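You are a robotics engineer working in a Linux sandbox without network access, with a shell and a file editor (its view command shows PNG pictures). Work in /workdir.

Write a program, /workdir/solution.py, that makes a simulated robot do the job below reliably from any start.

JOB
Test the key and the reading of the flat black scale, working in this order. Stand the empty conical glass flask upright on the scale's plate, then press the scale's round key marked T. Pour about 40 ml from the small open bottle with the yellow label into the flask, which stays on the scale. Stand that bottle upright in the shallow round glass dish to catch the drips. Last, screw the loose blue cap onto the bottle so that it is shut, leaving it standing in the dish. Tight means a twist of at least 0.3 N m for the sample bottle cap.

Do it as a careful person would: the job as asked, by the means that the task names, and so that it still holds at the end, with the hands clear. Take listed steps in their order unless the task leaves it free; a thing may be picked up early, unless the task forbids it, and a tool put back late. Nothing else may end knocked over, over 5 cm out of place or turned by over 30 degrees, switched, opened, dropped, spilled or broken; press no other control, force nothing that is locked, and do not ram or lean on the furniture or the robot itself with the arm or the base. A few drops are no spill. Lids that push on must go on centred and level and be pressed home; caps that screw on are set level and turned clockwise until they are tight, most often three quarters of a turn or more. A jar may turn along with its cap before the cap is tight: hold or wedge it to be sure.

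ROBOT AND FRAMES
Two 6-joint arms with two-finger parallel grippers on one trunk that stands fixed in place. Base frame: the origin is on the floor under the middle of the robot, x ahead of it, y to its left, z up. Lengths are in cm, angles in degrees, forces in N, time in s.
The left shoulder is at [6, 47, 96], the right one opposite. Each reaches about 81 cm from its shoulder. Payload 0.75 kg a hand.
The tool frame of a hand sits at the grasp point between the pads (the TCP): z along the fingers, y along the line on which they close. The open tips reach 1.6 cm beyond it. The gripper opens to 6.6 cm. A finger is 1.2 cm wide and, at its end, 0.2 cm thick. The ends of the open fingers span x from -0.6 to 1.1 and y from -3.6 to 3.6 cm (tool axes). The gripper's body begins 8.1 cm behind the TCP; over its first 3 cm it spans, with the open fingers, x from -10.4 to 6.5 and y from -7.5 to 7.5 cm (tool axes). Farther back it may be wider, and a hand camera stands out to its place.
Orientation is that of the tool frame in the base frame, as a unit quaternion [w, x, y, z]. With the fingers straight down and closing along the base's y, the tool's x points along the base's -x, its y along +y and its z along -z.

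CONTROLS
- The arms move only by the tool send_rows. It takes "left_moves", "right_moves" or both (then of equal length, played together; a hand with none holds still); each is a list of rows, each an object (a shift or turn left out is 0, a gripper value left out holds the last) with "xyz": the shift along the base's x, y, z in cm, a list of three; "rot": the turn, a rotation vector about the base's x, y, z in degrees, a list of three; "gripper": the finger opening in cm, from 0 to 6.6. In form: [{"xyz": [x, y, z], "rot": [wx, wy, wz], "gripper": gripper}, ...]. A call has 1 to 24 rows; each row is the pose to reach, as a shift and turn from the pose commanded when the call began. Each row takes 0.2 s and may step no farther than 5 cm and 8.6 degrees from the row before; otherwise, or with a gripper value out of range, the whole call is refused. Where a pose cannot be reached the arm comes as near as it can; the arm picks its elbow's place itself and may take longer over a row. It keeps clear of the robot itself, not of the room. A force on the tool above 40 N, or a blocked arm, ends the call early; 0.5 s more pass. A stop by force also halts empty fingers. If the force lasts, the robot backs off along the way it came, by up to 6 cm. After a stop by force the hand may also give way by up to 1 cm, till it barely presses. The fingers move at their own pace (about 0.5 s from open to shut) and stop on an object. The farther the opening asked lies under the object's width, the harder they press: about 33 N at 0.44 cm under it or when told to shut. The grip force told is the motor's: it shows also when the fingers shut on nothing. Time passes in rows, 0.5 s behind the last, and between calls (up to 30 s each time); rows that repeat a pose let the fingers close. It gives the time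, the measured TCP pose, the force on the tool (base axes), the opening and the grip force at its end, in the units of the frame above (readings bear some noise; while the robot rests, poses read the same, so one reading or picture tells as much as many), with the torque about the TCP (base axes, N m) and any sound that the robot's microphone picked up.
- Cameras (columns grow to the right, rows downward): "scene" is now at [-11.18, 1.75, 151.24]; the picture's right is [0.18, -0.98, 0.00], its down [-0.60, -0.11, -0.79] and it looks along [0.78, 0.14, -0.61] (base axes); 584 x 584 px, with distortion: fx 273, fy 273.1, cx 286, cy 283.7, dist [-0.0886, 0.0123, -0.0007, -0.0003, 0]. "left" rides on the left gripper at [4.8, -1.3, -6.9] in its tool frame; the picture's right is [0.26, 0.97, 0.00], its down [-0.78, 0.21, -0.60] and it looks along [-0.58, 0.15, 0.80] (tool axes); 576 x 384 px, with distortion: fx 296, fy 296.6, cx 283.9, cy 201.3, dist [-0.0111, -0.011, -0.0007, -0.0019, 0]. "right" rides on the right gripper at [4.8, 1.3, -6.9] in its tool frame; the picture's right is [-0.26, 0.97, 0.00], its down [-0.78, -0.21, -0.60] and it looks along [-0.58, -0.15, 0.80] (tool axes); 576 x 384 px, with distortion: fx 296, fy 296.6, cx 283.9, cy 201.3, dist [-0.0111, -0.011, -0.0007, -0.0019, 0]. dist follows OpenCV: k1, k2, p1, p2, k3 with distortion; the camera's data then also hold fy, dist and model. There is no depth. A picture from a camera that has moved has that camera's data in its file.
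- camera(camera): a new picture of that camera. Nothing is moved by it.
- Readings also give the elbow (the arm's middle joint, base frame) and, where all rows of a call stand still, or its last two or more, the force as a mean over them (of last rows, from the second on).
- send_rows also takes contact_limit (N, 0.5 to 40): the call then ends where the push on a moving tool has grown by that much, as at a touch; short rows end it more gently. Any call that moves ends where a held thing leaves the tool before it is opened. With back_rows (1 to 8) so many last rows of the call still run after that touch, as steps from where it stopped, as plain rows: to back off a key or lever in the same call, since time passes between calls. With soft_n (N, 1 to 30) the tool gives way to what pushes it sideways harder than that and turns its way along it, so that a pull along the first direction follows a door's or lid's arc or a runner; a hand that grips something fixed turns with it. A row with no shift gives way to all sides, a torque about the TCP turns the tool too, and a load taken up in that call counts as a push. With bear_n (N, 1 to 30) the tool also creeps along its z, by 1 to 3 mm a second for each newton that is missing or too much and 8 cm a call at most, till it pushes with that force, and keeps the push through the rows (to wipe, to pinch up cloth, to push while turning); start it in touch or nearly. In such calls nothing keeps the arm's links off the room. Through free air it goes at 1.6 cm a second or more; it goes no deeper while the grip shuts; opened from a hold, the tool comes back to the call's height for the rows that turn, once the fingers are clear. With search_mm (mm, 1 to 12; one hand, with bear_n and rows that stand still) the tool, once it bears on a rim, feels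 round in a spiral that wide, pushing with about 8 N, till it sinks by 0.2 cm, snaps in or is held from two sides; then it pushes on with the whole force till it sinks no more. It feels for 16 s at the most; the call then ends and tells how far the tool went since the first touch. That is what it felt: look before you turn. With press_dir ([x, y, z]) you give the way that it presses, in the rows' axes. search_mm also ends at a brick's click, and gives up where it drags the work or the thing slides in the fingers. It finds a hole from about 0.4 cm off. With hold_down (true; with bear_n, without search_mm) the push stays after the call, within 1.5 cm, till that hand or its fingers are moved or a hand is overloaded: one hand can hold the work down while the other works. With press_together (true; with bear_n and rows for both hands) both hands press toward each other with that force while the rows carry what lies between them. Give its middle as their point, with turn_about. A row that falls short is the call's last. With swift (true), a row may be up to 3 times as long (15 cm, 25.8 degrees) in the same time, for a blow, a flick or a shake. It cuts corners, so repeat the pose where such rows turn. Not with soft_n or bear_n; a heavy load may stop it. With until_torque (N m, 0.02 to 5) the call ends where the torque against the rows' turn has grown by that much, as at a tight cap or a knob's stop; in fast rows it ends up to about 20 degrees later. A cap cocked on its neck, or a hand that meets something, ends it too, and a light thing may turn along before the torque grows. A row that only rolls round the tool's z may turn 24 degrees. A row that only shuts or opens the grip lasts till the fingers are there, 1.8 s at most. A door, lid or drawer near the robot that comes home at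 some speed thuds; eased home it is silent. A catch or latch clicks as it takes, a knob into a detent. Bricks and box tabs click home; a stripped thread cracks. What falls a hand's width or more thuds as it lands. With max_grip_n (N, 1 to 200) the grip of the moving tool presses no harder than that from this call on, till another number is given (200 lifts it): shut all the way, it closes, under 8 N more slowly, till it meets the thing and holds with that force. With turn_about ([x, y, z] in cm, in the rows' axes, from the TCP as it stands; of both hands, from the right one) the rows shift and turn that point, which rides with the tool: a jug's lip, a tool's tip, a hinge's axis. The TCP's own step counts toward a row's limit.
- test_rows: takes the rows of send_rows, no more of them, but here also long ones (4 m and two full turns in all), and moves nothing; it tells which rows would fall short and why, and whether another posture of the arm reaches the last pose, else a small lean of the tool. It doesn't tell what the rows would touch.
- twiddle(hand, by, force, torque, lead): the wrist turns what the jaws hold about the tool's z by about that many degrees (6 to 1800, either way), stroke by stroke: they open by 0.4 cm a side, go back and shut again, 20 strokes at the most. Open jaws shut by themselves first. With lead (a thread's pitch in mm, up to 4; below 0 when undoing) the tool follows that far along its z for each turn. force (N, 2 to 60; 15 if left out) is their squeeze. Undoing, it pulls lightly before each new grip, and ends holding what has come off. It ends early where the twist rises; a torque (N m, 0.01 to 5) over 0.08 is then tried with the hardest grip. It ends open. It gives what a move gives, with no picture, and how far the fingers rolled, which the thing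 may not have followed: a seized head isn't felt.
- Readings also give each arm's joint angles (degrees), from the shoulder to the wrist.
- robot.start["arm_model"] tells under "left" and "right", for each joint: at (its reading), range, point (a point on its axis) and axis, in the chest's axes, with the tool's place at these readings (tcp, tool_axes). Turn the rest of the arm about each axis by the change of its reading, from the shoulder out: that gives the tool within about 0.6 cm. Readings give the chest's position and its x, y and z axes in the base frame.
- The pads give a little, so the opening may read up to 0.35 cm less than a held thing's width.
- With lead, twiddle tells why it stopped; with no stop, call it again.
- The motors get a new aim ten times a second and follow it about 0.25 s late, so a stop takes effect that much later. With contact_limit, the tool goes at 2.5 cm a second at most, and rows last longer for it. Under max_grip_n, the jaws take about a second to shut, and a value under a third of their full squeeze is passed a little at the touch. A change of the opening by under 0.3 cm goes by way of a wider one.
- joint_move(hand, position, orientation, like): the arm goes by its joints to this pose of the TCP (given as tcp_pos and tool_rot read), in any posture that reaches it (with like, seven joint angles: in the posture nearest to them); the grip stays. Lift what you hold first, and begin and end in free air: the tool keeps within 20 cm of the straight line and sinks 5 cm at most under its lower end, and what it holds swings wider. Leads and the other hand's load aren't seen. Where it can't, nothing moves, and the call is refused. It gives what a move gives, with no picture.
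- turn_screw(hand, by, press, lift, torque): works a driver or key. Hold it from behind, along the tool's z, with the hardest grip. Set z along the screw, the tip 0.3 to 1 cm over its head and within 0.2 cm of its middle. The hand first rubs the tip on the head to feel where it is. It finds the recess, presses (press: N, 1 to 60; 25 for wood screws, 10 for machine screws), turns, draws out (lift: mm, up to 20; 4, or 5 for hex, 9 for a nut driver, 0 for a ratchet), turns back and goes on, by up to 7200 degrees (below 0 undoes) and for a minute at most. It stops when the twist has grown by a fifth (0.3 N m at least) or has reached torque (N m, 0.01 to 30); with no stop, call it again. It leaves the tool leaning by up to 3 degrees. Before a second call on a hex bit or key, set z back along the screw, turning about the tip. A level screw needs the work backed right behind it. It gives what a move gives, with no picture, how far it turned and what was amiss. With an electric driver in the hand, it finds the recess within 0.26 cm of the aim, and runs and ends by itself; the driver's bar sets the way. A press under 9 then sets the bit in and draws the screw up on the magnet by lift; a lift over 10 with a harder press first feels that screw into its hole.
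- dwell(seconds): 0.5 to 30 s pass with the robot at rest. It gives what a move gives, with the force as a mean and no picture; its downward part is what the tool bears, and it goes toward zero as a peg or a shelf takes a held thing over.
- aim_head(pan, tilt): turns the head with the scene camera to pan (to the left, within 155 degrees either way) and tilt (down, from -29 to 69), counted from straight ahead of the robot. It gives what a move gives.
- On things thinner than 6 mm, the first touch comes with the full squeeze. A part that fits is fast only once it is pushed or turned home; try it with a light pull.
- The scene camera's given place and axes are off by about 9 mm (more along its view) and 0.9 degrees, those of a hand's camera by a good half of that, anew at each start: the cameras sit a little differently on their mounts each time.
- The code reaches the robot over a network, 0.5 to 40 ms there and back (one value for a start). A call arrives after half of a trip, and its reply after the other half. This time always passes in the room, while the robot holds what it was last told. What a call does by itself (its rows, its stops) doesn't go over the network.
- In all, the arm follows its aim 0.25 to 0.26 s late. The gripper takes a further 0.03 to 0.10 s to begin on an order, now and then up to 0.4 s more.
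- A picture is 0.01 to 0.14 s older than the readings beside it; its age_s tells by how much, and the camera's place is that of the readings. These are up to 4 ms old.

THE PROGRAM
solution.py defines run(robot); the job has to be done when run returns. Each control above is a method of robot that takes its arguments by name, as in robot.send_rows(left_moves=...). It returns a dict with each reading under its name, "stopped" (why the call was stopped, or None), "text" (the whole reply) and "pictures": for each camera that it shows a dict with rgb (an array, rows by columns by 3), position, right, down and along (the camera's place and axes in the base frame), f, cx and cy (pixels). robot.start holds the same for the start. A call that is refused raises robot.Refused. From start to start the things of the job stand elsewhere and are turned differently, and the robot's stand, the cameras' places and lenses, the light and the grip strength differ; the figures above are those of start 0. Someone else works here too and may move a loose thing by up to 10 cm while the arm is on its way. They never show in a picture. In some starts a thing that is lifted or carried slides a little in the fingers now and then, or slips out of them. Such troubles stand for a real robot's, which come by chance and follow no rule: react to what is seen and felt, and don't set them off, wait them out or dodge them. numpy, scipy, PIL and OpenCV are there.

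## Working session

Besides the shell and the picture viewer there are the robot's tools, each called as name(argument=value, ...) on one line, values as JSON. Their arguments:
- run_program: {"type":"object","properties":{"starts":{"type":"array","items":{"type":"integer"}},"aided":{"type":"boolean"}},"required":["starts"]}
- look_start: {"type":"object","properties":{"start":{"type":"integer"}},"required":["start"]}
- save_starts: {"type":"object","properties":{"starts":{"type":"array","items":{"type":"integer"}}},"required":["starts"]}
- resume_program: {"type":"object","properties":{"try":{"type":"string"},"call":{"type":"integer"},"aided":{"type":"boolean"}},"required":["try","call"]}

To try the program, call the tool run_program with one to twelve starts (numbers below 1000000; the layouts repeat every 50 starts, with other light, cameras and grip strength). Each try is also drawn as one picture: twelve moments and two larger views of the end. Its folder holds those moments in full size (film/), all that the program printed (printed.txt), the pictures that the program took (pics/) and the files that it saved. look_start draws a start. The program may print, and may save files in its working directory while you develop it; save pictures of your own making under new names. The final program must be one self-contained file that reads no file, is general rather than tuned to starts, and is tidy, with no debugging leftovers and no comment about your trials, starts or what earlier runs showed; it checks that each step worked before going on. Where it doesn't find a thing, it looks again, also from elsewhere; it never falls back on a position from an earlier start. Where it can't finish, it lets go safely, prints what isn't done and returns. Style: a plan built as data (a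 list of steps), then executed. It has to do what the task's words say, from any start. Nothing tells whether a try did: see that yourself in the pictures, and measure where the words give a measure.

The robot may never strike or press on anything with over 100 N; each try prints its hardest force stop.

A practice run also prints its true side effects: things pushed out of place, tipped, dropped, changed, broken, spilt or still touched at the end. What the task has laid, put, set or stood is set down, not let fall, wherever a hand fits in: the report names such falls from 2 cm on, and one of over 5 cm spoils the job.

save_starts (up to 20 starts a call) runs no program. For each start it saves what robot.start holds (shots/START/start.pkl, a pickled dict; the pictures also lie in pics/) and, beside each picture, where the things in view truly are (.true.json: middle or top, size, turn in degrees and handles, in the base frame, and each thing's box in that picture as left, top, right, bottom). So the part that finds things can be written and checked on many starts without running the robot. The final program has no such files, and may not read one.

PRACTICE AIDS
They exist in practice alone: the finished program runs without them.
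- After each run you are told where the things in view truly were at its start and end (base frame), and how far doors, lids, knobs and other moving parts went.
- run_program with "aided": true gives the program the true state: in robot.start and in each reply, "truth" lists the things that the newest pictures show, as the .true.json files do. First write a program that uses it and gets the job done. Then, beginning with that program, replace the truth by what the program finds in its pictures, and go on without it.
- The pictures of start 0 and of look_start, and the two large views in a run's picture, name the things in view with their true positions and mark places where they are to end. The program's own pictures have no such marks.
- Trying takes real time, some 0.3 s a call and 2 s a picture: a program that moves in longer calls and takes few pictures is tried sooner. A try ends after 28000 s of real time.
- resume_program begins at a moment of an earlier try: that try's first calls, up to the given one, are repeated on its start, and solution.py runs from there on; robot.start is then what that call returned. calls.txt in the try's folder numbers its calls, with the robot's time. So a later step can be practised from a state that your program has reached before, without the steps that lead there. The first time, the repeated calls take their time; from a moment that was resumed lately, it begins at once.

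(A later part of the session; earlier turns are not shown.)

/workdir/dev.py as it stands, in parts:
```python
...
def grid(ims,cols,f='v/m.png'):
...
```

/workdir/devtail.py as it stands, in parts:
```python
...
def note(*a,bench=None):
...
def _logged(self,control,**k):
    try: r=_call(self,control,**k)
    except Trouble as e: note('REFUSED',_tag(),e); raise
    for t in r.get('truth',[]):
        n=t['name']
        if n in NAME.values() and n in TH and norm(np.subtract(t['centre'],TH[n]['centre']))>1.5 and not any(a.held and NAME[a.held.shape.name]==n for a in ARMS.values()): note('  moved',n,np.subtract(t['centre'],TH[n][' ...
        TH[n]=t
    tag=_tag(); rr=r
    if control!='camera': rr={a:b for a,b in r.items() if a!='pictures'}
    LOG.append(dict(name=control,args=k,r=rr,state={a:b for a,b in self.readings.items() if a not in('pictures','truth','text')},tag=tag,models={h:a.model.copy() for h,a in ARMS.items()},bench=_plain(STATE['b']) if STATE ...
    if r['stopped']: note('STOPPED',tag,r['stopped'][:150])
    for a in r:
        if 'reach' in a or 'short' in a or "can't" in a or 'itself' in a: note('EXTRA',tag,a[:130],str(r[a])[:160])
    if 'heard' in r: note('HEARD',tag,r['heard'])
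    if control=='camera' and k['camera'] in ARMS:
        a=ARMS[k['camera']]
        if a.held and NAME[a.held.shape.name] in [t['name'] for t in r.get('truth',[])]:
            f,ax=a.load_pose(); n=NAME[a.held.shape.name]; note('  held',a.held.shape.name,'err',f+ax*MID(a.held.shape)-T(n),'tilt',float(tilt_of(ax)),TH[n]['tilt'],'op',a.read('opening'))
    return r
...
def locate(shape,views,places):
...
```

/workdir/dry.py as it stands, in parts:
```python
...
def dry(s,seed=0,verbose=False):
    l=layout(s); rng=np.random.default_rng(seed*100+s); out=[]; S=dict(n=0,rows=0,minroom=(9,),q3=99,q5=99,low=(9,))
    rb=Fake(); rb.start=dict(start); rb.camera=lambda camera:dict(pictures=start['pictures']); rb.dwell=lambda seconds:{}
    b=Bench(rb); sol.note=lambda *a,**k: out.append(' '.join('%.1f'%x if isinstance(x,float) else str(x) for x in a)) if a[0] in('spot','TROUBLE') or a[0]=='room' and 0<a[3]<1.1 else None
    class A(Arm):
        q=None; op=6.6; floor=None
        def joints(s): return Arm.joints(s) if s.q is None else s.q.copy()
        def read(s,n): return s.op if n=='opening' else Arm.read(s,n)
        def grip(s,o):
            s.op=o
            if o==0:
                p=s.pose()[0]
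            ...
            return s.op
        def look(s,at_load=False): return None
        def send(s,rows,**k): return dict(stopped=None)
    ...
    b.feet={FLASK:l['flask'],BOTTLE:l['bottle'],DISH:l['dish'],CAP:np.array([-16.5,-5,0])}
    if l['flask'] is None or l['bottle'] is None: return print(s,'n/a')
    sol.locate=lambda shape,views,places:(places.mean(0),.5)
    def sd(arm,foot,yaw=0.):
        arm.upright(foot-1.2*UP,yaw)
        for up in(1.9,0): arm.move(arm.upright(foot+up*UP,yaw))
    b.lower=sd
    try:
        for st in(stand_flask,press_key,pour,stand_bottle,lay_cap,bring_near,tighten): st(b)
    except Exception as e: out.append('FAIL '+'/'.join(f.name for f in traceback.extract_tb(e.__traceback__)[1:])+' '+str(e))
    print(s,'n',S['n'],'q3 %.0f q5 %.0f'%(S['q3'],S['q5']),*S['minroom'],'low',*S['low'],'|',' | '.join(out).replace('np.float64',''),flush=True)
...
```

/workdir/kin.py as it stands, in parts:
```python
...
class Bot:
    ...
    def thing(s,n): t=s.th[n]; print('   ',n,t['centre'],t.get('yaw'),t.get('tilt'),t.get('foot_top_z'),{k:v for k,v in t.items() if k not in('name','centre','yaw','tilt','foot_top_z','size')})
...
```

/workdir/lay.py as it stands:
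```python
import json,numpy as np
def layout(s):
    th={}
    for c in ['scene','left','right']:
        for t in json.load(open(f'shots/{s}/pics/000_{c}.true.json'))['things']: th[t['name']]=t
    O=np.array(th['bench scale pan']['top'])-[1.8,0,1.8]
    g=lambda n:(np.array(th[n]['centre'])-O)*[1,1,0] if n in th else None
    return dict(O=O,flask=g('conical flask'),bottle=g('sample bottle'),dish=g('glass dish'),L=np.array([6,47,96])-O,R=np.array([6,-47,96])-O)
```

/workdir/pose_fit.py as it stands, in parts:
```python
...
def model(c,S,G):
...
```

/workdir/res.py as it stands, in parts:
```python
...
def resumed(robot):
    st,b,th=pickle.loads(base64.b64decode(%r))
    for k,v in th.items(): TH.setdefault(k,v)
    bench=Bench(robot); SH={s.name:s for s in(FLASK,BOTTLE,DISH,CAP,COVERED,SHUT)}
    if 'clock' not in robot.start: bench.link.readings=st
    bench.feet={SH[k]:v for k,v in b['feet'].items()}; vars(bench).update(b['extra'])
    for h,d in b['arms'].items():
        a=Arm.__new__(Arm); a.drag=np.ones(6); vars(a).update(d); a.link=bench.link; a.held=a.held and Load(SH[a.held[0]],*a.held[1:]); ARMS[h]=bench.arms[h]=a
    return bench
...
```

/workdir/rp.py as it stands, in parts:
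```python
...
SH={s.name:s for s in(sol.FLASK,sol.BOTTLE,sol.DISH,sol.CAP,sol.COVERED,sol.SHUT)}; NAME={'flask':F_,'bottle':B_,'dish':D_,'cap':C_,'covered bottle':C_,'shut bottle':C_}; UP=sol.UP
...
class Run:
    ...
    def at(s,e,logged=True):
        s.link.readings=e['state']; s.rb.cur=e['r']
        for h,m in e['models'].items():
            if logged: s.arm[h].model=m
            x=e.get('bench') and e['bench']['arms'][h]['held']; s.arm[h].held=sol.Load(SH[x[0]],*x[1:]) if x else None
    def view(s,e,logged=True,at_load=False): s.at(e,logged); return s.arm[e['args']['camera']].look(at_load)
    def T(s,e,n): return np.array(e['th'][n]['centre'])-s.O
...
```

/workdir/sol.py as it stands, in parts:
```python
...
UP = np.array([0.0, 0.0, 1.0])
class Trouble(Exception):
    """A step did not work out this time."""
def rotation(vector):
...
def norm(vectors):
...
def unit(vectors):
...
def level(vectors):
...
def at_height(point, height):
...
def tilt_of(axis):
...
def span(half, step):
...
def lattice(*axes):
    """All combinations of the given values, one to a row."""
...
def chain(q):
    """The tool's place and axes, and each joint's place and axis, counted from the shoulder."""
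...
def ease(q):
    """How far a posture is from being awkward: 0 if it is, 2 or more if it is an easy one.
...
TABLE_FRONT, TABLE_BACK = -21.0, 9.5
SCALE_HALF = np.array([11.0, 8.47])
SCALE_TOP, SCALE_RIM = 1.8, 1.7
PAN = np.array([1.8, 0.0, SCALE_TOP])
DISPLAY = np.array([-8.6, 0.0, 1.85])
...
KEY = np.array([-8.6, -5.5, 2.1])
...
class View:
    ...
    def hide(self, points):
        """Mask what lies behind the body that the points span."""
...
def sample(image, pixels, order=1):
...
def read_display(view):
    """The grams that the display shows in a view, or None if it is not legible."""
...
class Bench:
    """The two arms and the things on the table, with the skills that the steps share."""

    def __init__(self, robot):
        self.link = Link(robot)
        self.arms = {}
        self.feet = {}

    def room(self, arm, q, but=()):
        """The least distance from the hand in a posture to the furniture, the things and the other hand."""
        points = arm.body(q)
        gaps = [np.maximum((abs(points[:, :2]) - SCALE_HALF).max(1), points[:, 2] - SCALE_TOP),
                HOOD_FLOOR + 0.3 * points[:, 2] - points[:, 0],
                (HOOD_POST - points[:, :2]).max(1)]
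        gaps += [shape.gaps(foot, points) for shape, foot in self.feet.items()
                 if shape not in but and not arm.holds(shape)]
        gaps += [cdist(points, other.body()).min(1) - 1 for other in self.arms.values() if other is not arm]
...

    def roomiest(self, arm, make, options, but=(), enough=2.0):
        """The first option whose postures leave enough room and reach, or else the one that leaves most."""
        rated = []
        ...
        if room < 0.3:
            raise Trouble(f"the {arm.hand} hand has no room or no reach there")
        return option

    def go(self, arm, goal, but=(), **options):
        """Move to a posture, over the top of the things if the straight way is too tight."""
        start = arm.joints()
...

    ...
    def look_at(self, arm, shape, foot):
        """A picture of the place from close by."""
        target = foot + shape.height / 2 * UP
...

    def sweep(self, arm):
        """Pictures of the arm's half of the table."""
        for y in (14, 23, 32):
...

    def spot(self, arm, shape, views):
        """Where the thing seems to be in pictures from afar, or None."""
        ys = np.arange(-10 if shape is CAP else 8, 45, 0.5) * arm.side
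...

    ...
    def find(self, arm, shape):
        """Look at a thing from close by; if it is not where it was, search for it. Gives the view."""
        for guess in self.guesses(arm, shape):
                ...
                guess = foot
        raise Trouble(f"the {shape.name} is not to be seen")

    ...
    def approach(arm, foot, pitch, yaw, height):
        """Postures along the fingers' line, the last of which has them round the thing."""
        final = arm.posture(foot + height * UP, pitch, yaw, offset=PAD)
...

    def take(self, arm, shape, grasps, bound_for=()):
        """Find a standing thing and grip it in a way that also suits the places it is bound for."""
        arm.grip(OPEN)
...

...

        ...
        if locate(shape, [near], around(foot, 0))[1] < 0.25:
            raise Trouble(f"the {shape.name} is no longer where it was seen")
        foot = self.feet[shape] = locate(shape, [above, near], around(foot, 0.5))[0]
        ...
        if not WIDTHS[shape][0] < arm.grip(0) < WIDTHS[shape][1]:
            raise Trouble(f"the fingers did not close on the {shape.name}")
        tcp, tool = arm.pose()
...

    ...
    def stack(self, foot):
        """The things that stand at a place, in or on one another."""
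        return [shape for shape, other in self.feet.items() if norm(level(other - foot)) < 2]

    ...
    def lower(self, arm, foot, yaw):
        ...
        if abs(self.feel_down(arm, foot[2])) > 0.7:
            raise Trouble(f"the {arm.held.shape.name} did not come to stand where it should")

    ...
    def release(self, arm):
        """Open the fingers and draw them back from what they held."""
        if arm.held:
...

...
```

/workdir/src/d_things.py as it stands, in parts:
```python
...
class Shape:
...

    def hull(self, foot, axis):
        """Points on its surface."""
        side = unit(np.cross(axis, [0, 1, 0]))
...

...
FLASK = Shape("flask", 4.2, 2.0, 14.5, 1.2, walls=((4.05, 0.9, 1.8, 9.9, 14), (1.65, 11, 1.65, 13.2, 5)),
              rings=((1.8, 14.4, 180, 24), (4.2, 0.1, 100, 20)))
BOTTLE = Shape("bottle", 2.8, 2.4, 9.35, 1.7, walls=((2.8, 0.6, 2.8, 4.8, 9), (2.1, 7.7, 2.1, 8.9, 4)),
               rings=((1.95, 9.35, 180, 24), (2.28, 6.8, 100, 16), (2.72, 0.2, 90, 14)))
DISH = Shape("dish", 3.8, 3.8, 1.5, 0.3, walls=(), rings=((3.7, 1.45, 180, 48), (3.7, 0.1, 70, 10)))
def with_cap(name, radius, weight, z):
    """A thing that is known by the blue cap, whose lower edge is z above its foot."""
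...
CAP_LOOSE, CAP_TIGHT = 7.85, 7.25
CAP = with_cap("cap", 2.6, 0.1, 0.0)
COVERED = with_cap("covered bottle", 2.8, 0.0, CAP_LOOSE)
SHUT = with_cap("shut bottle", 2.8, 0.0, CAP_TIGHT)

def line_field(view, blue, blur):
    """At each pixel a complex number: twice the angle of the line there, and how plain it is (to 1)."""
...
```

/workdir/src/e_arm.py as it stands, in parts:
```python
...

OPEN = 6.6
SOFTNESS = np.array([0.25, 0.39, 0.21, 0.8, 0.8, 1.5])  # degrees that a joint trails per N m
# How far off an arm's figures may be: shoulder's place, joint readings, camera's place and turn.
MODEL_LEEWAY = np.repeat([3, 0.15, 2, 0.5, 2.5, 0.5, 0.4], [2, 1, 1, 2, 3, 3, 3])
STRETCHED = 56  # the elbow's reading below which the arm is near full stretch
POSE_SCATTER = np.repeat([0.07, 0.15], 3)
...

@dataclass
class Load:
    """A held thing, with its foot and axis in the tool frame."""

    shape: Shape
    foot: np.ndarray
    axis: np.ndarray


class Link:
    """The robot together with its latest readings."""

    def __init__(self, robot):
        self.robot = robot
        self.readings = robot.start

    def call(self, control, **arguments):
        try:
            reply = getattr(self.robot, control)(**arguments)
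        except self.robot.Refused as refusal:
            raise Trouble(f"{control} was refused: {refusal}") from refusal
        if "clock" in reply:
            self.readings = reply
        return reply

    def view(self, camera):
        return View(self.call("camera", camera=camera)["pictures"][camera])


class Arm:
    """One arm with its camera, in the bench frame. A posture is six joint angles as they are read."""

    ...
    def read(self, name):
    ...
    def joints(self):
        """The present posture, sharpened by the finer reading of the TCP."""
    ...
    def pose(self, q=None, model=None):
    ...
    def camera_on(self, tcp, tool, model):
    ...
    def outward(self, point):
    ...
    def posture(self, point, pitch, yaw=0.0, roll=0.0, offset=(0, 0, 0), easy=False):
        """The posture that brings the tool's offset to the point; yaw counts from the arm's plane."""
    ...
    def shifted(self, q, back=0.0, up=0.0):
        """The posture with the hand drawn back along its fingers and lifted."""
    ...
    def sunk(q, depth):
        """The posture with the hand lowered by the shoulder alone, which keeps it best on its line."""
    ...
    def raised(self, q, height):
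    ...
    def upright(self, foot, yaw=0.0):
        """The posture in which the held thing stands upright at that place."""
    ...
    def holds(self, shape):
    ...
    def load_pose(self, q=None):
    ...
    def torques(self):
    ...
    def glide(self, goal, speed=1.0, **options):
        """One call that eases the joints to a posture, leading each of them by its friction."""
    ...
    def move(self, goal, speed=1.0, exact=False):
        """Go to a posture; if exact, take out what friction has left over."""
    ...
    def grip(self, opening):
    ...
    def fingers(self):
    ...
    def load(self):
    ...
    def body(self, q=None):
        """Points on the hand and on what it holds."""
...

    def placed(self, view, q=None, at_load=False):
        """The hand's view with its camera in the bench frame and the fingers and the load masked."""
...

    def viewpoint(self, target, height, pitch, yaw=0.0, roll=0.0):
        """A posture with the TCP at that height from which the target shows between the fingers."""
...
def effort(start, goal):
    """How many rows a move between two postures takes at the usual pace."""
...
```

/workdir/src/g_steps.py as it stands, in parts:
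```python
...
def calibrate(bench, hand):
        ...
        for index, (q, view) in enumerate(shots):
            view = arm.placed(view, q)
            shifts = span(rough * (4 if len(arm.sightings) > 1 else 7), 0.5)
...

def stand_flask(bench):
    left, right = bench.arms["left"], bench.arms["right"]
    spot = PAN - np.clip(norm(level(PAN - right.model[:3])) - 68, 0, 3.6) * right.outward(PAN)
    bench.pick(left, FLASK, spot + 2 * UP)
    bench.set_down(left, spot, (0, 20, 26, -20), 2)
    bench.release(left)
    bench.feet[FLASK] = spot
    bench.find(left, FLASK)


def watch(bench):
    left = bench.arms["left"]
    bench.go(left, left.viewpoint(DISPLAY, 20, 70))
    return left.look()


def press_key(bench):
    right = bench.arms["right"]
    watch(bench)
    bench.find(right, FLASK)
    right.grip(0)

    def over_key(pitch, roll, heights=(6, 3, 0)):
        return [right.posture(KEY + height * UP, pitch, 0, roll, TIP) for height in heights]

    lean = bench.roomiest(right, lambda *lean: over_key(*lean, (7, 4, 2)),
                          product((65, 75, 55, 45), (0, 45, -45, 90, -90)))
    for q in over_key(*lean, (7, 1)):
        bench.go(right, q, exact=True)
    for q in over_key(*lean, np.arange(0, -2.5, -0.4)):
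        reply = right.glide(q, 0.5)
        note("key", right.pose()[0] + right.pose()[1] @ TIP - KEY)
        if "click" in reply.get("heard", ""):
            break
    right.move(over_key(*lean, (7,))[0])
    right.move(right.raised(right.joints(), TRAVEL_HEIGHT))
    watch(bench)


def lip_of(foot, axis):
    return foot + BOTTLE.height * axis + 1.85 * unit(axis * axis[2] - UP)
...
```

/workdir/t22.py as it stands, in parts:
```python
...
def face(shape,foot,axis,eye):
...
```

```bash
cd /workdir && cp -r src src_v1 && python3 - <<'E'
import re
p='src/d_things.py'; s=open(p).read()
s=s.replace('''    def hull(self, foot, axis):
''','''    def face(self, foot, axis, eye):
        """Points on the side of it that faces the eye."""
        profile = sorted([(wall[i + 1], wall[i]) for wall in self.walls for i in (0, 2)]
                         + [(z, abs(r)) for r, z, *_ in self.rings])
        heights = np.arange(-0.1, self.height + 0.2, 0.1)[:, None, None]
        spokes = rotation(np.outer(span(70, 10), axis)) @ unit(np.cross(axis, np.cross(eye - foot, axis)))
        return (foot + heights * axis + np.interp(heights, *zip(*profile)) * spokes).reshape(-1, 3)

    def hull(self, foot, axis):
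''')
s=s.replace('with_cap("covered bottle", 2.8, 0.0,','with_cap("covered bottle", 2.8, 0.7,').replace('with_cap("shut bottle", 2.8, 0.0,','with_cap("shut bottle", 2.8, 0.7,')
open(p,'w').write(s)

p='src/e_arm.py'; s=open(p).read()
a=s.index('@dataclass\nclass Load'); b=s.index('class Link')
s=s[:a]+'''class Load:
    """A held thing, with its foot and axis in the tool frame and its picture from when it was gripped."""

    def __init__(self, shape, foot, axis, view):
        self.shape, self.foot, self.axis = shape, foot, axis
        self.as_gripped = foot, axis, view

    def follow(self, view):
        """See in a new picture how it lies by now. Gives how far it has slid and pivoted."""
        foot, axis, first = self.as_gripped
        points, best = self.shape.face(foot, axis, first.place), np.zeros(3)
        points = points[sample(first.free, first.pixels(points), 0) > 0]
        for blur, marks, moves in ((2.5, points[::2], lattice(span(2.7, 0.15), [0], span(30, 3))),
                                   (1.2, points, lattice(span(0.25, 0.05), span(0.4, 0.1), span(4, 1)))):
            before = sample(line_field(first, self.shape.blue, blur), first.pixels(marks))
            moves = moves + best
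            turns = rotation(np.outer(moves[:, 2], [0, 1, 0]))
            axes = turns @ axis
            shifts = PAD - turns @ PAD + moves[:, :1] * axes + moves[:, 1:2] * np.cross(axes, [0, 1, 0])
            pixels = view.pixels(marks @ turns.transpose(0, 2, 1) + shifts[:, None])
            now = sample(line_field(view, self.shape.blue, blur) * view.free, pixels, 0)
            likeness = (now @ before.conj()).real / (abs(before) ** 2).sum()
            index = np.argmax(likeness - abs(moves) @ SLIDE_COST)
            best = moves[index]
        self.foot, self.axis = turns[index] @ foot + shifts[index], axes[index]
        note("  fit", self.shape.name, float(likeness[index]), best)
        return norm(best[:2]), abs(best[2])


'''+s[b:]
s=s.replace('''OPEN = 6.6
''','''OPEN = 6.6
PAD = np.array([0.2, 0.0, 0.6])  # the middle between the pads, in the tool frame
TIP = np.array([0.3, 0.0, 1.6])
SLIDE_COST = (0.02, 0.15, 0.008)  # likeness that a slide along a held thing, across it or a pivot has to gain
''')
a=s.index('    def placed(self'); b=s.index('    def viewpoint')
s=s[:a]+'''    def placed(self, view, tcp, tool, load=()):
        """The hand's view with its camera on a tool pose, and the fingers and the load masked."""
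        view = copy(view)
        view.place, view.axes = self.camera_on(tcp, tool, self.model)
        view.free = np.ones_like(view.free)
        for part in (*self.fingers(), *load):
            view.hide(tcp + part @ tool.T)
        return view

    def look(self):
        return self.placed(self.link.view(self.hand), *self.pose(), self.load())

    def look_at_load(self):
        """The hand's view in the tool frame."""
        return self.placed(self.link.view(self.hand), np.zeros(3), np.eye(3))

'''+s[b:]
open(p,'w').write(s)

p='src/g_steps.py'; s=open(p).read()
s=s.replace("view = arm.placed(view, q)","view = arm.placed(view, *arm.pose(q))")
open(p,'w').write(s)
E
cat > src/f_skills.py <<'E'

# ---------------------------------------------------------------- handling

TRAVEL_HEIGHT = 22.0
HOOD_POST, HOOD_FLOOR = np.array([1.5, 41.0]), 14.0  # corner of the post, front of the things in the hood
DISH_FLOOR = 0.4
YAWS = {FLASK: (0, 20, 26, -20), BOTTLE: (-24, 24, -40, 40), CAP: (0, -30, 30, -60, 60, -90, 90)}
# Pitch and yaw of the hand, and the height at which it grips, in the order of preference.
GRASPS = {
    FLASK: list(product((42, 32, 22, 14), YAWS[FLASK], (12.0,))),
    BOTTLE: list(product((30, 35, 40), YAWS[BOTTLE], (3.0,))),
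    CAP: list(product((90, 80, 70, 60, 50), YAWS[CAP], (1.45,))),
}
SLACK = {FLASK: (3.0, 25), BOTTLE: (0.9, 10), CAP: (0.6, 10)}  # slide and pivot that call for a new grip


class Bench:
    """The two arms and the things on the table, with the skills that the steps share."""

    def __init__(self, robot):
        self.link = Link(robot)
        self.arms = {}
        self.feet = {}
        self.dish_home = None

    @property
    def left(self):
        return self.arms["left"]

    @property
    def right(self):
        return self.arms["right"]

    def stack(self, foot):
        """The things that stand at a place, in or on one another."""
        return [shape for shape, other in self.feet.items() if norm(level(other - foot)) < 2]

    def grounded(self, shape, places):
        """The places at the height of what lies below each: the table, the scale or the dish."""
        places = level(places)
        if shape is not DISH and DISH in self.feet:
            places[norm(places - self.feet[DISH]) < 2.5, 2] = DISH_FLOOR
        places[(abs(places[:, :2]) < SCALE_HALF).all(1), 2] = SCALE_TOP
        return places

    def locate_near(self, shape, views, foot, reach):
        return locate(shape, views, self.grounded(shape, foot + lattice(span(reach, 0.5), span(reach, 0.5), [0])))

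    def room(self, arm, q, but=()):
        """The least distance from the hand in a posture to the furniture, the things and the other hand."""
        points = arm.body(q)
        gaps = [np.maximum((abs(points[:, :2]) - SCALE_HALF).max(1), points[:, 2] - SCALE_TOP),
                HOOD_FLOOR + 0.3 * points[:, 2] - points[:, 0],
                (HOOD_POST - points[:, :2]).max(1)]
        gaps += [shape.gaps(foot, points) for shape, foot in self.feet.items()
                 if shape not in but and not arm.holds(shape)]
        gaps += [cdist(points, other.body()).min(1) - 1 for other in self.arms.values() if other is not arm]
        return np.min(gaps)

    def roomiest(self, arm, make, options, but=(), enough=2.0):
        """The first option whose postures leave enough room and reach, or else the one that leaves most."""
        rated = []
        for option in options:
            try:
                spare = [min(self.room(arm, q, but), ease(q)) for q in make(*option)]
            except Trouble:
                continue
            rated.append((min(spare), option))
            if min(spare) >= enough:
                break
        room, option = max(rated, key=lambda entry: entry[0], default=(0, None))
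        if room < 2.6: note("room", arm.hand, np.array(option), room)
        if room < 0.3:
            raise Trouble(f"the {arm.hand} hand has no room or no reach there")
        return option

    def go(self, arm, goal, but=(), **options):
        """Move to a posture, over the top of the things if the straight way is too tight."""
        start = arm.joints()
        rooms = [self.room(arm, q, but) for q in np.linspace(start, goal, 16)]
        if min(rooms) < min(2.5, rooms[0], rooms[-1]) - 0.3:
            note("detour", min(rooms))
            for q in (start, goal):
                arm.move(arm.raised(q, TRAVEL_HEIGHT), options.get("speed", 1.0))
        arm.move(goal, **options)

    def park(self, arm):
        self.go(arm, arm.posture(np.array([-14, 32 * arm.side, TRAVEL_HEIGHT]), 70, easy=True))

    def look_at(self, arm, shape, foot):
        """A picture of the place from close by."""
        target = foot + shape.height / 2 * UP
        height = foot[2] + shape.height + (9 if arm.held else 6)
        pitches = (60, 45) if arm.holds(BOTTLE) else (75, 60, 45)
        options = product(height + np.array([0, 5, 10]), pitches, (0,), (0, 30))
        self.go(arm, arm.viewpoint(target, *self.roomiest(arm, lambda *o: [arm.viewpoint(target, *o)], options)))
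        return arm.look()

    def sweep(self, arm):
        """Pictures of the arm's half of the table."""
        for y in (14, 23, 32):
            self.go(arm, arm.viewpoint(np.array([-7, y * arm.side, 0]), TRAVEL_HEIGHT, 60 if arm.held else 85))
            yield arm.look()

    def spot(self, arm, shape, views):
        """Where the thing seems to be in pictures from afar, or None."""
        ys = np.arange(-10 if shape is CAP else 8, 45, 0.5) * arm.side
        places = lattice(np.arange(TABLE_FRONT, TABLE_BACK, 0.5), ys, [0])
        foot, score = locate(shape, views, self.grounded(shape, places))
        return foot if score > 0.17 else None

    def guesses(self, arm, shape):
        yield self.feet.get(shape)
        for view in self.sweep(arm):
            yield self.spot(arm, shape, [view])

    def find(self, arm, shape):
        """Look at a thing from close by; if it is not where it was, search for it. Gives the view."""
        for guess in self.guesses(arm, shape):
            for _ in range(0 if guess is None else 3):
                view = self.look_at(arm, shape, guess)
                foot, score = self.locate_near(shape, [view], guess, 12)
                if norm(foot - guess) < 2 and score > 0.3:
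                    self.feet[shape] = foot
                    return view
                if norm(foot - guess) < 2 or score < 0.2:
                    break
                guess = foot
        raise Trouble(f"the {shape.name} is not to be seen")

    def confirm(self, shape, view):
        """Make sure that a new picture still shows the thing where it was found."""
        if self.locate_near(shape, [view], self.feet[shape], 0)[1] < 0.22:
            raise Trouble(f"the {shape.name} is no longer where it was seen")
        return view

    @staticmethod
    def approach(arm, foot, pitch, yaw, height):
        """Postures along the fingers' line, the last of which has them round the thing."""
        final = arm.posture(foot + height * UP, pitch, yaw, offset=PAD)
        return [arm.shifted(final, back) for back in ((4.5, 0) if pitch > 55 else (8, 4, 0))]

    def take(self, arm, shape, grasps, bound_for=()):
        """Find a standing thing and grip it in a way that also suits the places it is bound for."""
        arm.grip(OPEN)
        above = self.find(arm, shape)
        foot = self.feet[shape]

        def postures(pitch, yaw, height):
            later = [arm.posture(place + height * UP, pitch, yaw, offset=PAD) for place in bound_for]
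            return self.approach(arm, foot, pitch, yaw, height) + later

        grasp = self.roomiest(arm, postures, grasps, self.stack(foot), 1.5)
        standoff = arm.pose(self.approach(arm, foot, *grasp)[0])[0]
        self.go(arm, arm.posture(standoff, max(grasp[0], 58), grasp[1], easy=grasp[0] < 58))
        near = self.confirm(shape, arm.look())
        foot = self.feet[shape] = self.locate_near(shape, [above, near], foot, 0.5)[0]
        *way, final = self.approach(arm, foot, *grasp)
        for q in way:
            arm.move(q, 0.8)
        arm.move(final, 0.6, exact=True)
        if not (2.6 if shape is FLASK else 4.6) < arm.grip(0) < 5.9:
            raise Trouble(f"the fingers did not close on the {shape.name}")
        tcp, tool = arm.pose()
        return Load(shape, (foot - tcp) @ tool * [1, 0, 1], unit(tool[2] * [1, 0, 1]), arm.look_at_load())

    def pick(self, arm, shape, *bound_for):
        if not arm.holds(shape):
            arm.held = self.take(arm, shape, GRASPS[shape], bound_for)
            arm.move(arm.shifted(arm.joints(), up=3.5), 0.5)
        self.check_grip(arm)

    def check_grip(self, arm):
        """Allow for a slide of the held thing in the fingers, or put it back if it has slid too far."""
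        shape = arm.held.shape
        if arm.read("opening") < 2:
            raise Trouble(f"the {shape.name} has slipped out")
        if np.greater(arm.held.follow(arm.look_at_load()), SLACK[shape]).any():
            self.set_down(arm, self.feet[shape], 3)
            raise Trouble(f"the {shape.name} has slid in the fingers")

    def hover(self, arm, foot, height):
        """Carry the held thing to that height over a place. Gives the hand's yaw there."""
        yaw, = self.roomiest(arm, lambda yaw: [arm.upright(foot + up * UP, yaw) for up in (height, 1.5)],
                             product(YAWS[arm.held.shape]), self.stack(foot), 1.2)
        self.go(arm, arm.upright(foot + height * UP, yaw), speed=0.6)
        return yaw

    def set_down(self, arm, foot, height, into=None):
        """Lower the held thing from a height over a place till it stands there, and let go of it."""
        yaw = self.hover(arm, foot, height)
        arm.held.follow(arm.look_at_load())
        if into:
            self.confirm(into, arm.look())
        above = arm.sunk(arm.upright(foot, yaw), -1.9)
        arm.move(above, 0.5, exact=True)
        if self.feel_down(arm, foot[2]) > (0.9 if into else 2.5):
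            arm.move(above, 0.5)
            raise Trouble(f"the {arm.held.shape.name} did not come to stand where it should")
        self.release(arm)

    @staticmethod
    def feel_down(arm, floor):
        """Lower the held thing gently till it stays behind. Gives how far it then is above the floor."""
        start, height = arm.joints(), arm.load_pose()[0][2] - floor
        gaps = []
        for depth in np.arange(max(height - 0.8, 0.4), max(height, 0) + 2.5, 0.4):
            arm.glide(arm.sunk(start, depth), 0.4)
            gap = arm.load_pose()[0][2] - floor
            gaps.append((gap, gap - (height - depth)))
            if gap - (height - depth) > 0.5:
                note("down", *np.array(gaps).T, arm.torques())
                return gap
        raise Trouble(f"the {arm.held.shape.name} met no floor")

    def release(self, arm):
        """Open the fingers and draw them back from what they held."""
        if arm.held:
            self.feet[arm.held.shape], = self.grounded(arm.held.shape, arm.load_pose()[0][None])
        arm.held = None
        arm.glide(arm.joints())
        arm.grip(OPEN)
        q = arm.joints()
        for back in (4.5,) if arm.pose()[1][2, 2] < -0.82 else (4, 8):
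            arm.move(arm.shifted(q, back), 0.6)

    def recover(self):
        """After a trouble, open and draw back each hand that has no hold of a load."""
        for arm in self.arms.values():
            if arm.read("opening") < (2 if arm.held else OPEN - 0.3):
                self.release(arm)
E
python3 - <<'E'
p='/workdir/src/g_steps.py'; s=open(p).read()
a=s.index('def stand_flask')
s=s[:a]+'''def stand_flask(bench):
    """Stand the flask on the plate, a little toward the right arm if that one has far to reach."""
    left, right = bench.left, bench.right
    spot = PAN - np.clip(norm(level(PAN - right.model[:3])) - 68, 0, 3.6) * right.outward(PAN)
    bench.pick(left, FLASK, spot + 2 * UP)
    bench.set_down(left, spot, 2.4)
    bench.find(left, FLASK)
    if norm(bench.feet[FLASK] - spot) > 1.5:
        raise Trouble("the flask does not stand on the plate")


def watch(bench, pitch=70):
    """The left hand's picture of the display and the flask."""
    q = bench.left.viewpoint(DISPLAY, 20, pitch)
    if effort(bench.left.joints(), q) > 0.5:
        bench.go(bench.left, q)
    return bench.left.look()


def weigh(bench):
    """The scale's reading once it has settled."""
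    for pitch in (70, 80, 60):
        readings = [read_display(watch(bench, pitch))]
        while len(readings) < 12 and readings.count(None) < 4:
            bench.link.call("dwell", seconds=1)
            readings.append(read_display(bench.left.look()))
            if readings[-1] is not None and readings[-1] == readings[-2]:
                return readings[-1]
    raise Trouble("the display is not legible")


def press_key(bench):
    right = bench.right
    bench.confirm(FLASK, watch(bench))
    right.grip(0)

    def over_key(pitch, roll, heights=(7, 4, 2)):
        return [right.posture(KEY + height * UP, pitch, 0, roll, TIP) for height in heights]

    lean = bench.roomiest(right, over_key, product((65, 75, 55, 45), (0, 45, -45, 90, -90)))
    high, low, *pressing = over_key(*lean, (7, 1, *np.arange(0, -2.5, -0.4)))
    bench.go(right, high)
    right.move(low, exact=True)
    clicked = any("click" in right.glide(q, 0.5).get("heard", "") for q in pressing)
    right.move(high)
    right.move(right.raised(high, TRAVEL_HEIGHT))
    if not clicked or weigh(bench) != 0:
        raise Trouble("the key did not set the scale to zero")


DOSE, GRAMS_PER_DEGREE = 40, 3.1
BRIM_TILT, FIRST_TILT, LAST_TILT = 64, 76, 95


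def lip_of(foot, axis):
    return foot + BOTTLE.height * axis + 1.85 * unit(axis * axis[2] - UP)


def pouring(arm, mouth, tilt, start, joints):
    """The posture that tilts the bottle with its lip over the mouth, changing only the given joints."""
    def misfit(angles):
        q = start.copy()
        q[joints] = angles
        foot, axis = arm.load_pose(q)
        aim = mouth + np.interp(tilt, [60, 70, 81], [2.0, 1.5, 1.2]) * UP - 0.3 * unit(level(axis))
        return np.r_[lip_of(foot, axis) - aim, tilt_of(axis) - tilt,
                     0.3 * (chain(q)[1] - chain(start)[1])[:, 2], 0.03 * min(0, q[2] - 40), 0.1 * min(0, q[4] - 17)]

    q = start.copy()
    q[joints] = least_squares(misfit, start[joints]).x
    return q


def pour(bench):
    """Tip the bottle over the flask, step by step, till the scale shows the dose."""
    right = bench.right
    grams = weigh(bench)
    if grams >= DOSE - 3:
        return
    if not right.held:
        bench.find(right, FLASK)
    bench.pick(right, BOTTLE)
    mouth = bench.feet[FLASK] + FLASK.height * UP

    def tip(tilt, speed):
        right.move(pouring(right, mouth, tilt, right.joints(), [0, 3, 4, 5]), speed)
        right.look_at_load()
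        note("tip", tilt, right.joints())

    right.move(right.raised(right.joints(), 18), 0.6)
    for _ in range(3):
        lip = lip_of(right.held.foot, right.held.axis)
        aside = pouring(right, mouth, FIRST_TILT, right.posture(mouth, 14, -22, -80, easy=True), list(range(6)))
        aside += [-3.5, 0, 0, 0, 0, 25]
        right.move(aside, 0.6, exact=True)
        bench.check_grip(right)
        if norm(lip - lip_of(right.held.foot, right.held.axis)) < 0.3:
            break
    try:
        bench.confirm(FLASK, watch(bench))
        tip(BRIM_TILT - 1, 0.3)
        tip(BRIM_TILT + 2, 0.3)
        tilt = FIRST_TILT
        while grams < DOSE - 1 and tilt < LAST_TILT:
            right.held.follow(right.look_at_load())
            tip(tilt, 0.5)
            grams = weigh(bench)
            tilt += np.clip((DOSE + 1 - grams) / GRAMS_PER_DEGREE, 1, 6)
    finally:
        if tilt_of(right.load_pose()[1]) > BRIM_TILT:
            tip(BRIM_TILT, 1)
        right.move(aside, 0.6)
    grams = weigh(bench)
    print(f"The scale shows {grams} g.")
    if grams < DOSE - 3:
        raise Trouble("the flask has got too little")


def stand_bottle(bench):
    right = bench.right
    bench.pick(right, BOTTLE)
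    bench.find(right, DISH)
    bench.set_down(right, bench.feet[DISH] + DISH_FLOOR * UP, 3.5, into=DISH)
    view = bench.find(right, BOTTLE)
    bench.dish_home, score = bench.locate_near(DISH, [view], bench.feet[BOTTLE], 1)
    if score < 0.25 or norm(level(bench.dish_home - bench.feet[BOTTLE])) > 1.4:
        raise Trouble("the bottle does not stand in the dish")


# The cap's way onto the neck: its lean, and how far its near edge is beyond the neck's and above the rim.
HOOKING = [(18, -0.5, 0.9), (18, -0.5, -0.7), (14, 0.3, -0.7), (0, 0.1, -0.8)]


def lay_cap(bench):
    """Hook the leaning cap over the near side of the neck, which centres it, and let it down level."""
    right = bench.right
    bench.park(bench.left)
    bench.pick(right, CAP, bench.feet[BOTTLE] + (CAP_LOOSE + 5) * UP)
    bench.find(right, BOTTLE)
    foot = bench.feet[BOTTLE]
    yaw = bench.hover(right, foot + CAP_LOOSE * UP, 3.5)
    bench.check_grip(right)
    x, _, z = right.held.axis
    near_edge, ahead = right.held.foot + 2.3 * np.array([-z, 0, x]), np.cross(right.pose()[1][:, 1], UP)
    for lean, beyond, above in HOOKING:
        place = foot + (beyond - 2.3) * ahead + (BOTTLE.height + above) * UP
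        right.move(right.posture(place, np.degrees(np.arctan2(-z, -x)) - lean, yaw, 0, near_edge), 0.3, beyond < 0)
        right.look_at_load()
    bench.feel_down(right, foot[2] + CAP_LOOSE)
    right.look_at_load()
    bench.release(right)
    del bench.feet[CAP]
    bench.feet[COVERED] = bench.feet.pop(BOTTLE)
    bench.find(right, COVERED)


STEADYING = [(15, yaw, 4.4) for yaw in (20, -20, 26, -26, 34)]


def shared_spot(bench):
    """The nearest place for the bottle where the left hand can hold it and the right one turn its cap."""
    left, right = bench.left, bench.right
    foot = bench.feet[COVERED]
    spots = foot + lattice(span(24, 1), span(24, 1), [0])
    ways = np.linspace(foot, spots, 10)[1:, :, :2]
    spots = spots[(spots[:, 0] >= min(foot[0], TABLE_FRONT + 5))
                  & (norm(np.maximum(abs(ways) - SCALE_HALF, 0)) > DISH.radius + 1).all(0)]
    too_far = sum(np.maximum(norm(level(spots - arm.model[:3])) - reach, 0) for arm, reach in ((left, 75), (right, 50)))
    for spot in spots[np.argsort(norm(spots - foot) + 5 * too_far)][:60]:
        try:
            bench.roomiest(left, lambda *o: bench.approach(left, spot, *o)[-1:], STEADYING, bench.stack(foot))
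            return spot
        except Trouble:
            continue
    raise Trouble("there is no place for the dish that both hands reach")


def slide(bench, shape, spot):
    """Push the dish along the table by the bottle that stands in it."""
    right = bench.right
    if norm(level(spot - bench.feet[shape])) < 1.5:
        return
    right.held = bench.take(right, shape, [(40, -24, 3.6)])
    start = right.load_pose()[0] - 0.1 * UP
    end = at_height(spot, start[2])
    try:
        for foot in *np.linspace(start, end + 0.8 * unit(end - start), int(norm(end - start) / 4) + 2)[1:], end:
            right.move(right.upright(foot, -24), 0.4)
            right.look_at_load()
    finally:
        bench.feet[DISH] = level(right.load_pose()[0])
        bench.release(right)
    bench.locate_near(DISH, [bench.find(right, shape)], bench.feet[shape], 3)


def bring_near(bench):
    bench.park(bench.right)
    spot = shared_spot(bench)
    note("spot", spot - bench.feet[COVERED])
    slide(bench, COVERED, spot)
    bench.park(bench.right)


STROKE = 60


def tighten(bench):
    left, right = bench.left, bench.right
    bench.take(left, COVERED, STEADYING)
    foot, height = bench.feet[COVERED], CAP_LOOSE + 1.1
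    note("rooms", *["%d:%.1f" % (yaw, bench.room(right, right.posture(foot + height * UP, 90, yaw), bench.stack(foot))) for yaw in range(-160, 161, 10)])
    yaw, = bench.roomiest(right, lambda yaw: [right.posture(foot + height * UP, 90, yaw - turn) for turn in range(0, STROKE + 1, 15)],
                          product(range(-100, 101, 5)), bench.stack(foot), 5)
    bench.take(right, COVERED, [(90, yaw, height)])


def run(robot):
    bench = Bench(robot)
    carry_out(bench, [(calibrate, "right"), (survey, "right", (BOTTLE, DISH, CAP)), (calibrate, "left"),
                             (survey, "left", (FLASK,)), (stand_flask,), (press_key,), (pour,), (stand_bottle,), (lay_cap,),
                             (bring_near,), (tighten,)])


def carry_out(bench, plan):
    for step, *arguments in plan:
        for attempt in range(3):
            note("STEP", step.__name__)
            try:
                step(bench, *arguments)
                break
            except Trouble as trouble:
                note("TROUBLE", trouble)
                bench.recover()
                if attempt == 2:
                    raise
'''
open(p,'w').write(s)
p='/workdir/res.py'; s=open(p).read()
s=s.replace("a.held=a.held and Load(SH[a.held[0]],*a.held[1:]); ARMS[h]=bench.arms[h]=a","x=a.held; a.held=None; ARMS[h]=bench.arms[h]=a; a.held=x and Load(SH[x[0]],*x[1:],a.look_at_load())")
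open(p,'w').write(s)
p='/workdir/rp.py'; s=open(p).read()
s=s.replace("sol.Load(SH[x[0]],*x[1:])","sol.Load(SH[x[0]],*x[1:],None)").replace("return s.arm[e['args']['camera']].look(at_load)","a=s.arm[e['args']['camera']]; return a.look_at_load() if at_load else a.look()")
open(p,'w').write(s)
E
sed -i "s/'tilt',float(tilt_of(ax)),TH\[n\]\['tilt'\],'op',a.read('opening'))/'tilt',float(tilt_of(ax)),TH[n]['tilt'],'op',a.read('opening'),*(('rel',T(n)-T(B_ if a.held.shape is CAP else D_)) if a.held.shape is not FLASK and D_ in TH else ()))/" devtail.py
./build.sh devtail.py && python3 -c "import solution"
```

```text
(no output)
```

```bash
cd /workdir && python3 - <<'E'
p='dry.py'; s=open(p).read()
s=s.replace("def look(s,at_load=False): return None","def look(s): return None\n        def look_at_load(s): return None")
a=s.index("    def sd(arm"); b=s.index("    try:\n        for st in")
s=s[:a]+'''    def fd(arm,floor): arm.move(arm.sunk(arm.joints(),arm.load_pose()[0][2]-floor)); return 0
    b.feel_down=fd; Load.follow=lambda s,v:(0,0); S['m']=0
    def rd(v):
        if b.right.holds(BOTTLE): S['m']=max(S['m'],int((tilt_of(b.right.load_pose()[1])-68)*3.1))
        return S['m']
    sol.read_display=rd; sol.print=lambda *a:None
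'''+s[b:]
s=s.replace("in('spot','TROUBLE')","in os.environ.get('N','spot,TROUBLE').split(',')")
open(p,'w').write(s)
E
N=spot,rooms python3 dry.py 35,4,37,21,3,19 | cut -c1-600
```

```text
4 n 108 q3 59 q5 17 0.8 pour move [ 46.  26.  81. -89.  17.  25.] low 1.0 tighten | spot [0. 0. 0.] | rooms -160:-0.3 -150:-0.2 -140:-0.3 -130:-0.6 -120:-0.5 -110:-0.2 -100:-0.7 -90:-0.3 -80:-0.6 -70:-0.6 -60:-0.3 -50:-0.7 -40:-0.3 -30:-0.5 -20:-0.6 -10:-0.3 0:-0.6 10:-0.5 20:-0.5 30:-0.2 40:-0.4 50:-0.3 60:-0.1 70:0.3 80:0.2 90:0.1 100:-0.0 110:0.1 120:-0.2 130:-0.3 140:-0.4 150:-0.5 160:-0.6 | FAIL tighten/roomiest the right hand has no room or no reach there
3 n 106 q3 52 q5 17 0.8 pour move [ 52.  27.  79. -86.  17.  22.] low 1.0 tighten | spot [0. 1. 0.] | rooms -160:-0.2 -150:-0.3 -140:-0.6 -130:-0.6 -120:-0.2 -110:-0.7 -100:-0.3 -90:-0.6 -80:-0.6 -70:-0.3 -60:-0.7 -50:-0.3 -40:-0.5 -30:-0.6 -20:-0.3 -10:-0.5 0:-0.5 10:-0.5 20:-0.2 30:-0.4 40:-0.3 50:-0.1 60:0.3 70:0.2 80:0.1 90:-0.0 100:0.1 110:-0.2 120:-0.3 130:-0.4 140:-0.5 150:-0.6 160:-0.3 | FAIL tighten/roomiest the right hand has no room or no reach there
19 n 125 q3 52 q5 17 0.8 pour move [ 40.  26.  80. -88.  17.  24.] low 1.0 tighten | spot [-6. 15.  0.] | rooms -160:-0.7 -150:-0.5 -140:-0.3 -130:-0.6 -120:-0.3 -110:-0.7 -100:-0.5 -90:-0.3 -80:-0.7 -70:-0.3 -60:-0.6 -50:-0.5 -40:-0.3 -30:-0.2 -20:-0.3 -10:-0.5 0:-0.5 10:-0.3 20:-0.7 30:-0.5 40:-0.4 50:-0.3 60:-0.2 70:0.1 80:-0.0 90:0.1 100:0.2 110:0.3 120:-0.1 130:-0.3 140:-0.4 150:-0.2 160:-0.5 | FAIL tighten/roomiest the right hand has no room or no reach there
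21 n 119 q3 56 q5 17 0.8 pour move [  45.   13.  100. -115.   17.   52.] low 1.0 tighten | spot [-1.  4.  0.] | rooms -160:-0.1 -150:-0.3 -140:-0.4 -130:-0.7 -120:-0.3 -110:-0.6 -100:-0.2 -90:-0.5 -80:-0.8 -70:-0.3 -60:-0.5 -50:-0.3 -40:-0.6 -30:-0.8 -20:-0.3 -10:-0.4 0:-0.7 10:-0.5 20:-0.3 30:-0.4 40:-0.3 50:-0.1 60:0.3 70:0.3 80:0.2 90:0.0 100:0.0 110:-0.2 120:-0.3 130:-0.4 140:-0.6 150:-0.8 160:-0.3 | FAIL tighten/roomiest the right hand has no room or no reach there
35 n 122 q3 58 q5 17 0.1 pour move [  40.   16.   97. -108.   19.   45.] low 1.0 tighten | spot [-8. 14.  0.] | rooms -160:-0.5 -150:-0.3 -140:-0.4 -130:-0.3 -120:-0.9 -110:-0.5 -100:-0.4 -90:-0.4 -80:-0.5 -70:-0.9 -60:-0.3 -50:-0.3 -40:-0.2 -30:-0.5 -20:-0.8 -10:-0.3 0:-0.3 10:-0.8 20:-0.5 30:-0.3 40:-0.3 50:-0.3 60:-0.0 70:0.1 80:0.3 90:0.3 100:0.1 110:-0.0 120:-0.3 130:-0.3 140:-0.3 150:-0.5 160:-0.8 | FAIL tighten/roomiest the right hand has no room or no reach there
37 n 142 q3 39 q5 9 -0.0 pour move [ 41.  54.  39. -87.  18.  26.] low 1.0 tighten | spot [-4.  4.  0.] | rooms -160:-0.3 -150:-0.7 -140:-0.5 -130:-0.3 -120:-0.6 -110:-0.3 -100:-0.6 -90:-0.5 -80:-0.3 -70:-0.7 -60:-0.2 -50:-0.6 -40:-0.6 -30:-0.3 -20:-0.2 -10:-0.3 0:-0.5 10:-0.5 20:-0.3 30:-0.7 40:-0.5 50:-0.4 60:-0.3 70:-0.2 80:0.1 90:-0.0 100:0.1 110:0.2 120:0.3 130:-0.1 140:-0.3 150:-0.4 160:-0.2 | FAIL tighten/roomiest the right hand has no room or no reach there
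```

```bash
cd /workdir && ls runs/027_start35 runs/027_start35/film | head -40; python3 - <<'E'
import cv2,numpy as np,glob
for f in sorted(glob.glob('/workdir/runs/027_start35/film/*'))[:3]: print(f,cv2.imread(f).shape)
E
sed -n 1,40p dev.py
```

```text
runs/027_start35:
calls.txt
film
film.png
log.pkl
notes.txt
pics
printed.txt
solution.py
start.pkl

runs/027_start35/film:
00_0s.png
01_14s.png
02_43s.png
03_60s.png
04_81s.png
05_107s.png
06_128s.png
07_162s.png
08_195s.png
09_232s.png
10_290s.png
11_325s.png
/workdir/runs/027_start35/film/00_0s.png (400, 640, 3)
/workdir/runs/027_start35/film/01_14s.png (400, 640, 3)
/workdir/runs/027_start35/film/02_43s.png (400, 640, 3)
import pickle,json,glob,cv2,numpy as np
from scipy.spatial.transform import Rotation as Rot
from scipy.optimize import least_squares
np.set_printoptions(precision=2,suppress=True,linewidth=200)
def quat(q): return Rot.from_quat([q[1],q[2],q[3],q[0]]).as_matrix()
def rv(v): return Rot.from_rotvec(v,degrees=True).as_matrix()
def vr(R): return Rot.from_matrix(R).as_rotvec(degrees=True)
class Cam:
    def __init__(s,p):
        s.rgb=np.asarray(p['rgb']); s.p=np.array(p['position'],float)
        s.R=Rot.from_matrix(np.c_[p['right'],p['down'],p['along']]).as_matrix()
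        s.f=np.array([p['f'],p['fy']]); s.c=np.array([p['cx'],p['cy']]); s.d=np.array(p['dist'],float)
    def proj(s,X,p=None,R=None):
        q=(np.asarray(X,float)-(s.p if p is None else p))@(s.R if R is None else R)
        x,y=q[...,0]/q[...,2],q[...,1]/q[...,2]; r2=np.minimum(x*x+y*y,3); k1,k2,p1,p2,_=s.d
        g=1+k1*r2+k2*r2*r2
        return np.stack([x*g+2*p1*x*y+p2*(r2+2*x*x),y*g+p1*(r2+2*y*y)+2*p2*x*y],-1)*s.f+s.c
    def ray(s,uv):
        K=np.array([[s.f[0],0,s.c[0]],[0,s.f[1],s.c[1]],[0,0,1]])
        n=cv2.undistortPoints(np.array(uv,float).reshape(-1,1,2),K,s.d).reshape(-1,2)
        return np.c_[n,np.ones(len(n))]@s.R.T
    def onz(s,uv,z):
        r=s.ray(uv); return s.p+r*((z-s.p[2])/r[:,2:3])
    def top(s,x0,x1,y0,y1,z,res):
        xs=np.arange(x1,x0,-res); ys=np.arange(y1,y0,-res)
        X=np.stack(np.broadcast_arrays(xs[:,None],ys[None],z),-1)
        uv=s.proj(X).astype(np.float32)
        return cv2.remap(s.rgb,uv[...,0],uv[...,1],cv2.INTER_CUBIC)
def circ(c,r,z,n=60):
    a=np.linspace(0,2*np.pi,n); return np.c_[c[0]+r*np.cos(a),c[1]+r*np.sin(a),np.full(n,z)]
def draw(im,uv,k=1,col=(255,0,0)):
    uv=np.clip(uv,-2000,2000)
    cv2.polylines(im,[np.round(((uv+.5)*k-.5)*16).astype(np.int32)],False,col,1,cv2.LINE_AA,4)
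def dots(im,uv,k=1,col=(255,0,0),r=1):
    for p in np.clip(uv,-2000,2000).reshape(-1,2): cv2.circle(im,tuple(int(v) for v in np.round(((p+.5)*k-.5)*16)),int(16*r),col,-1,cv2.LINE_AA,4)
def big(im,k): return cv2.resize(im,None,fx=k,fy=k,interpolation=cv2.INTER_CUBIC)
def grid(ims,cols,f='v/m.png'):
    H=max(i.shape[0] for i in ims); W=max(i.shape[1] for i in ims)
    ims=[cv2.copyMakeBorder(np.ascontiguousarray(i if i.ndim==3 else np.dstack([i]*3)),0,H-i.shape[0],0,W-i.shape[1],0) for i in ims]
    while len(ims)%cols: ims.append(ims[0]*0)
```

```bash
cd /workdir && python3 - <<'E'
from dev import *
ims=[cv2.imread(f'runs/027_start35/film/{n}.png')[...,::-1] for n in('06_128s','08_195s','09_232s','10_290s')]
grid(ims,2)
E
```

```text
(no output)
```

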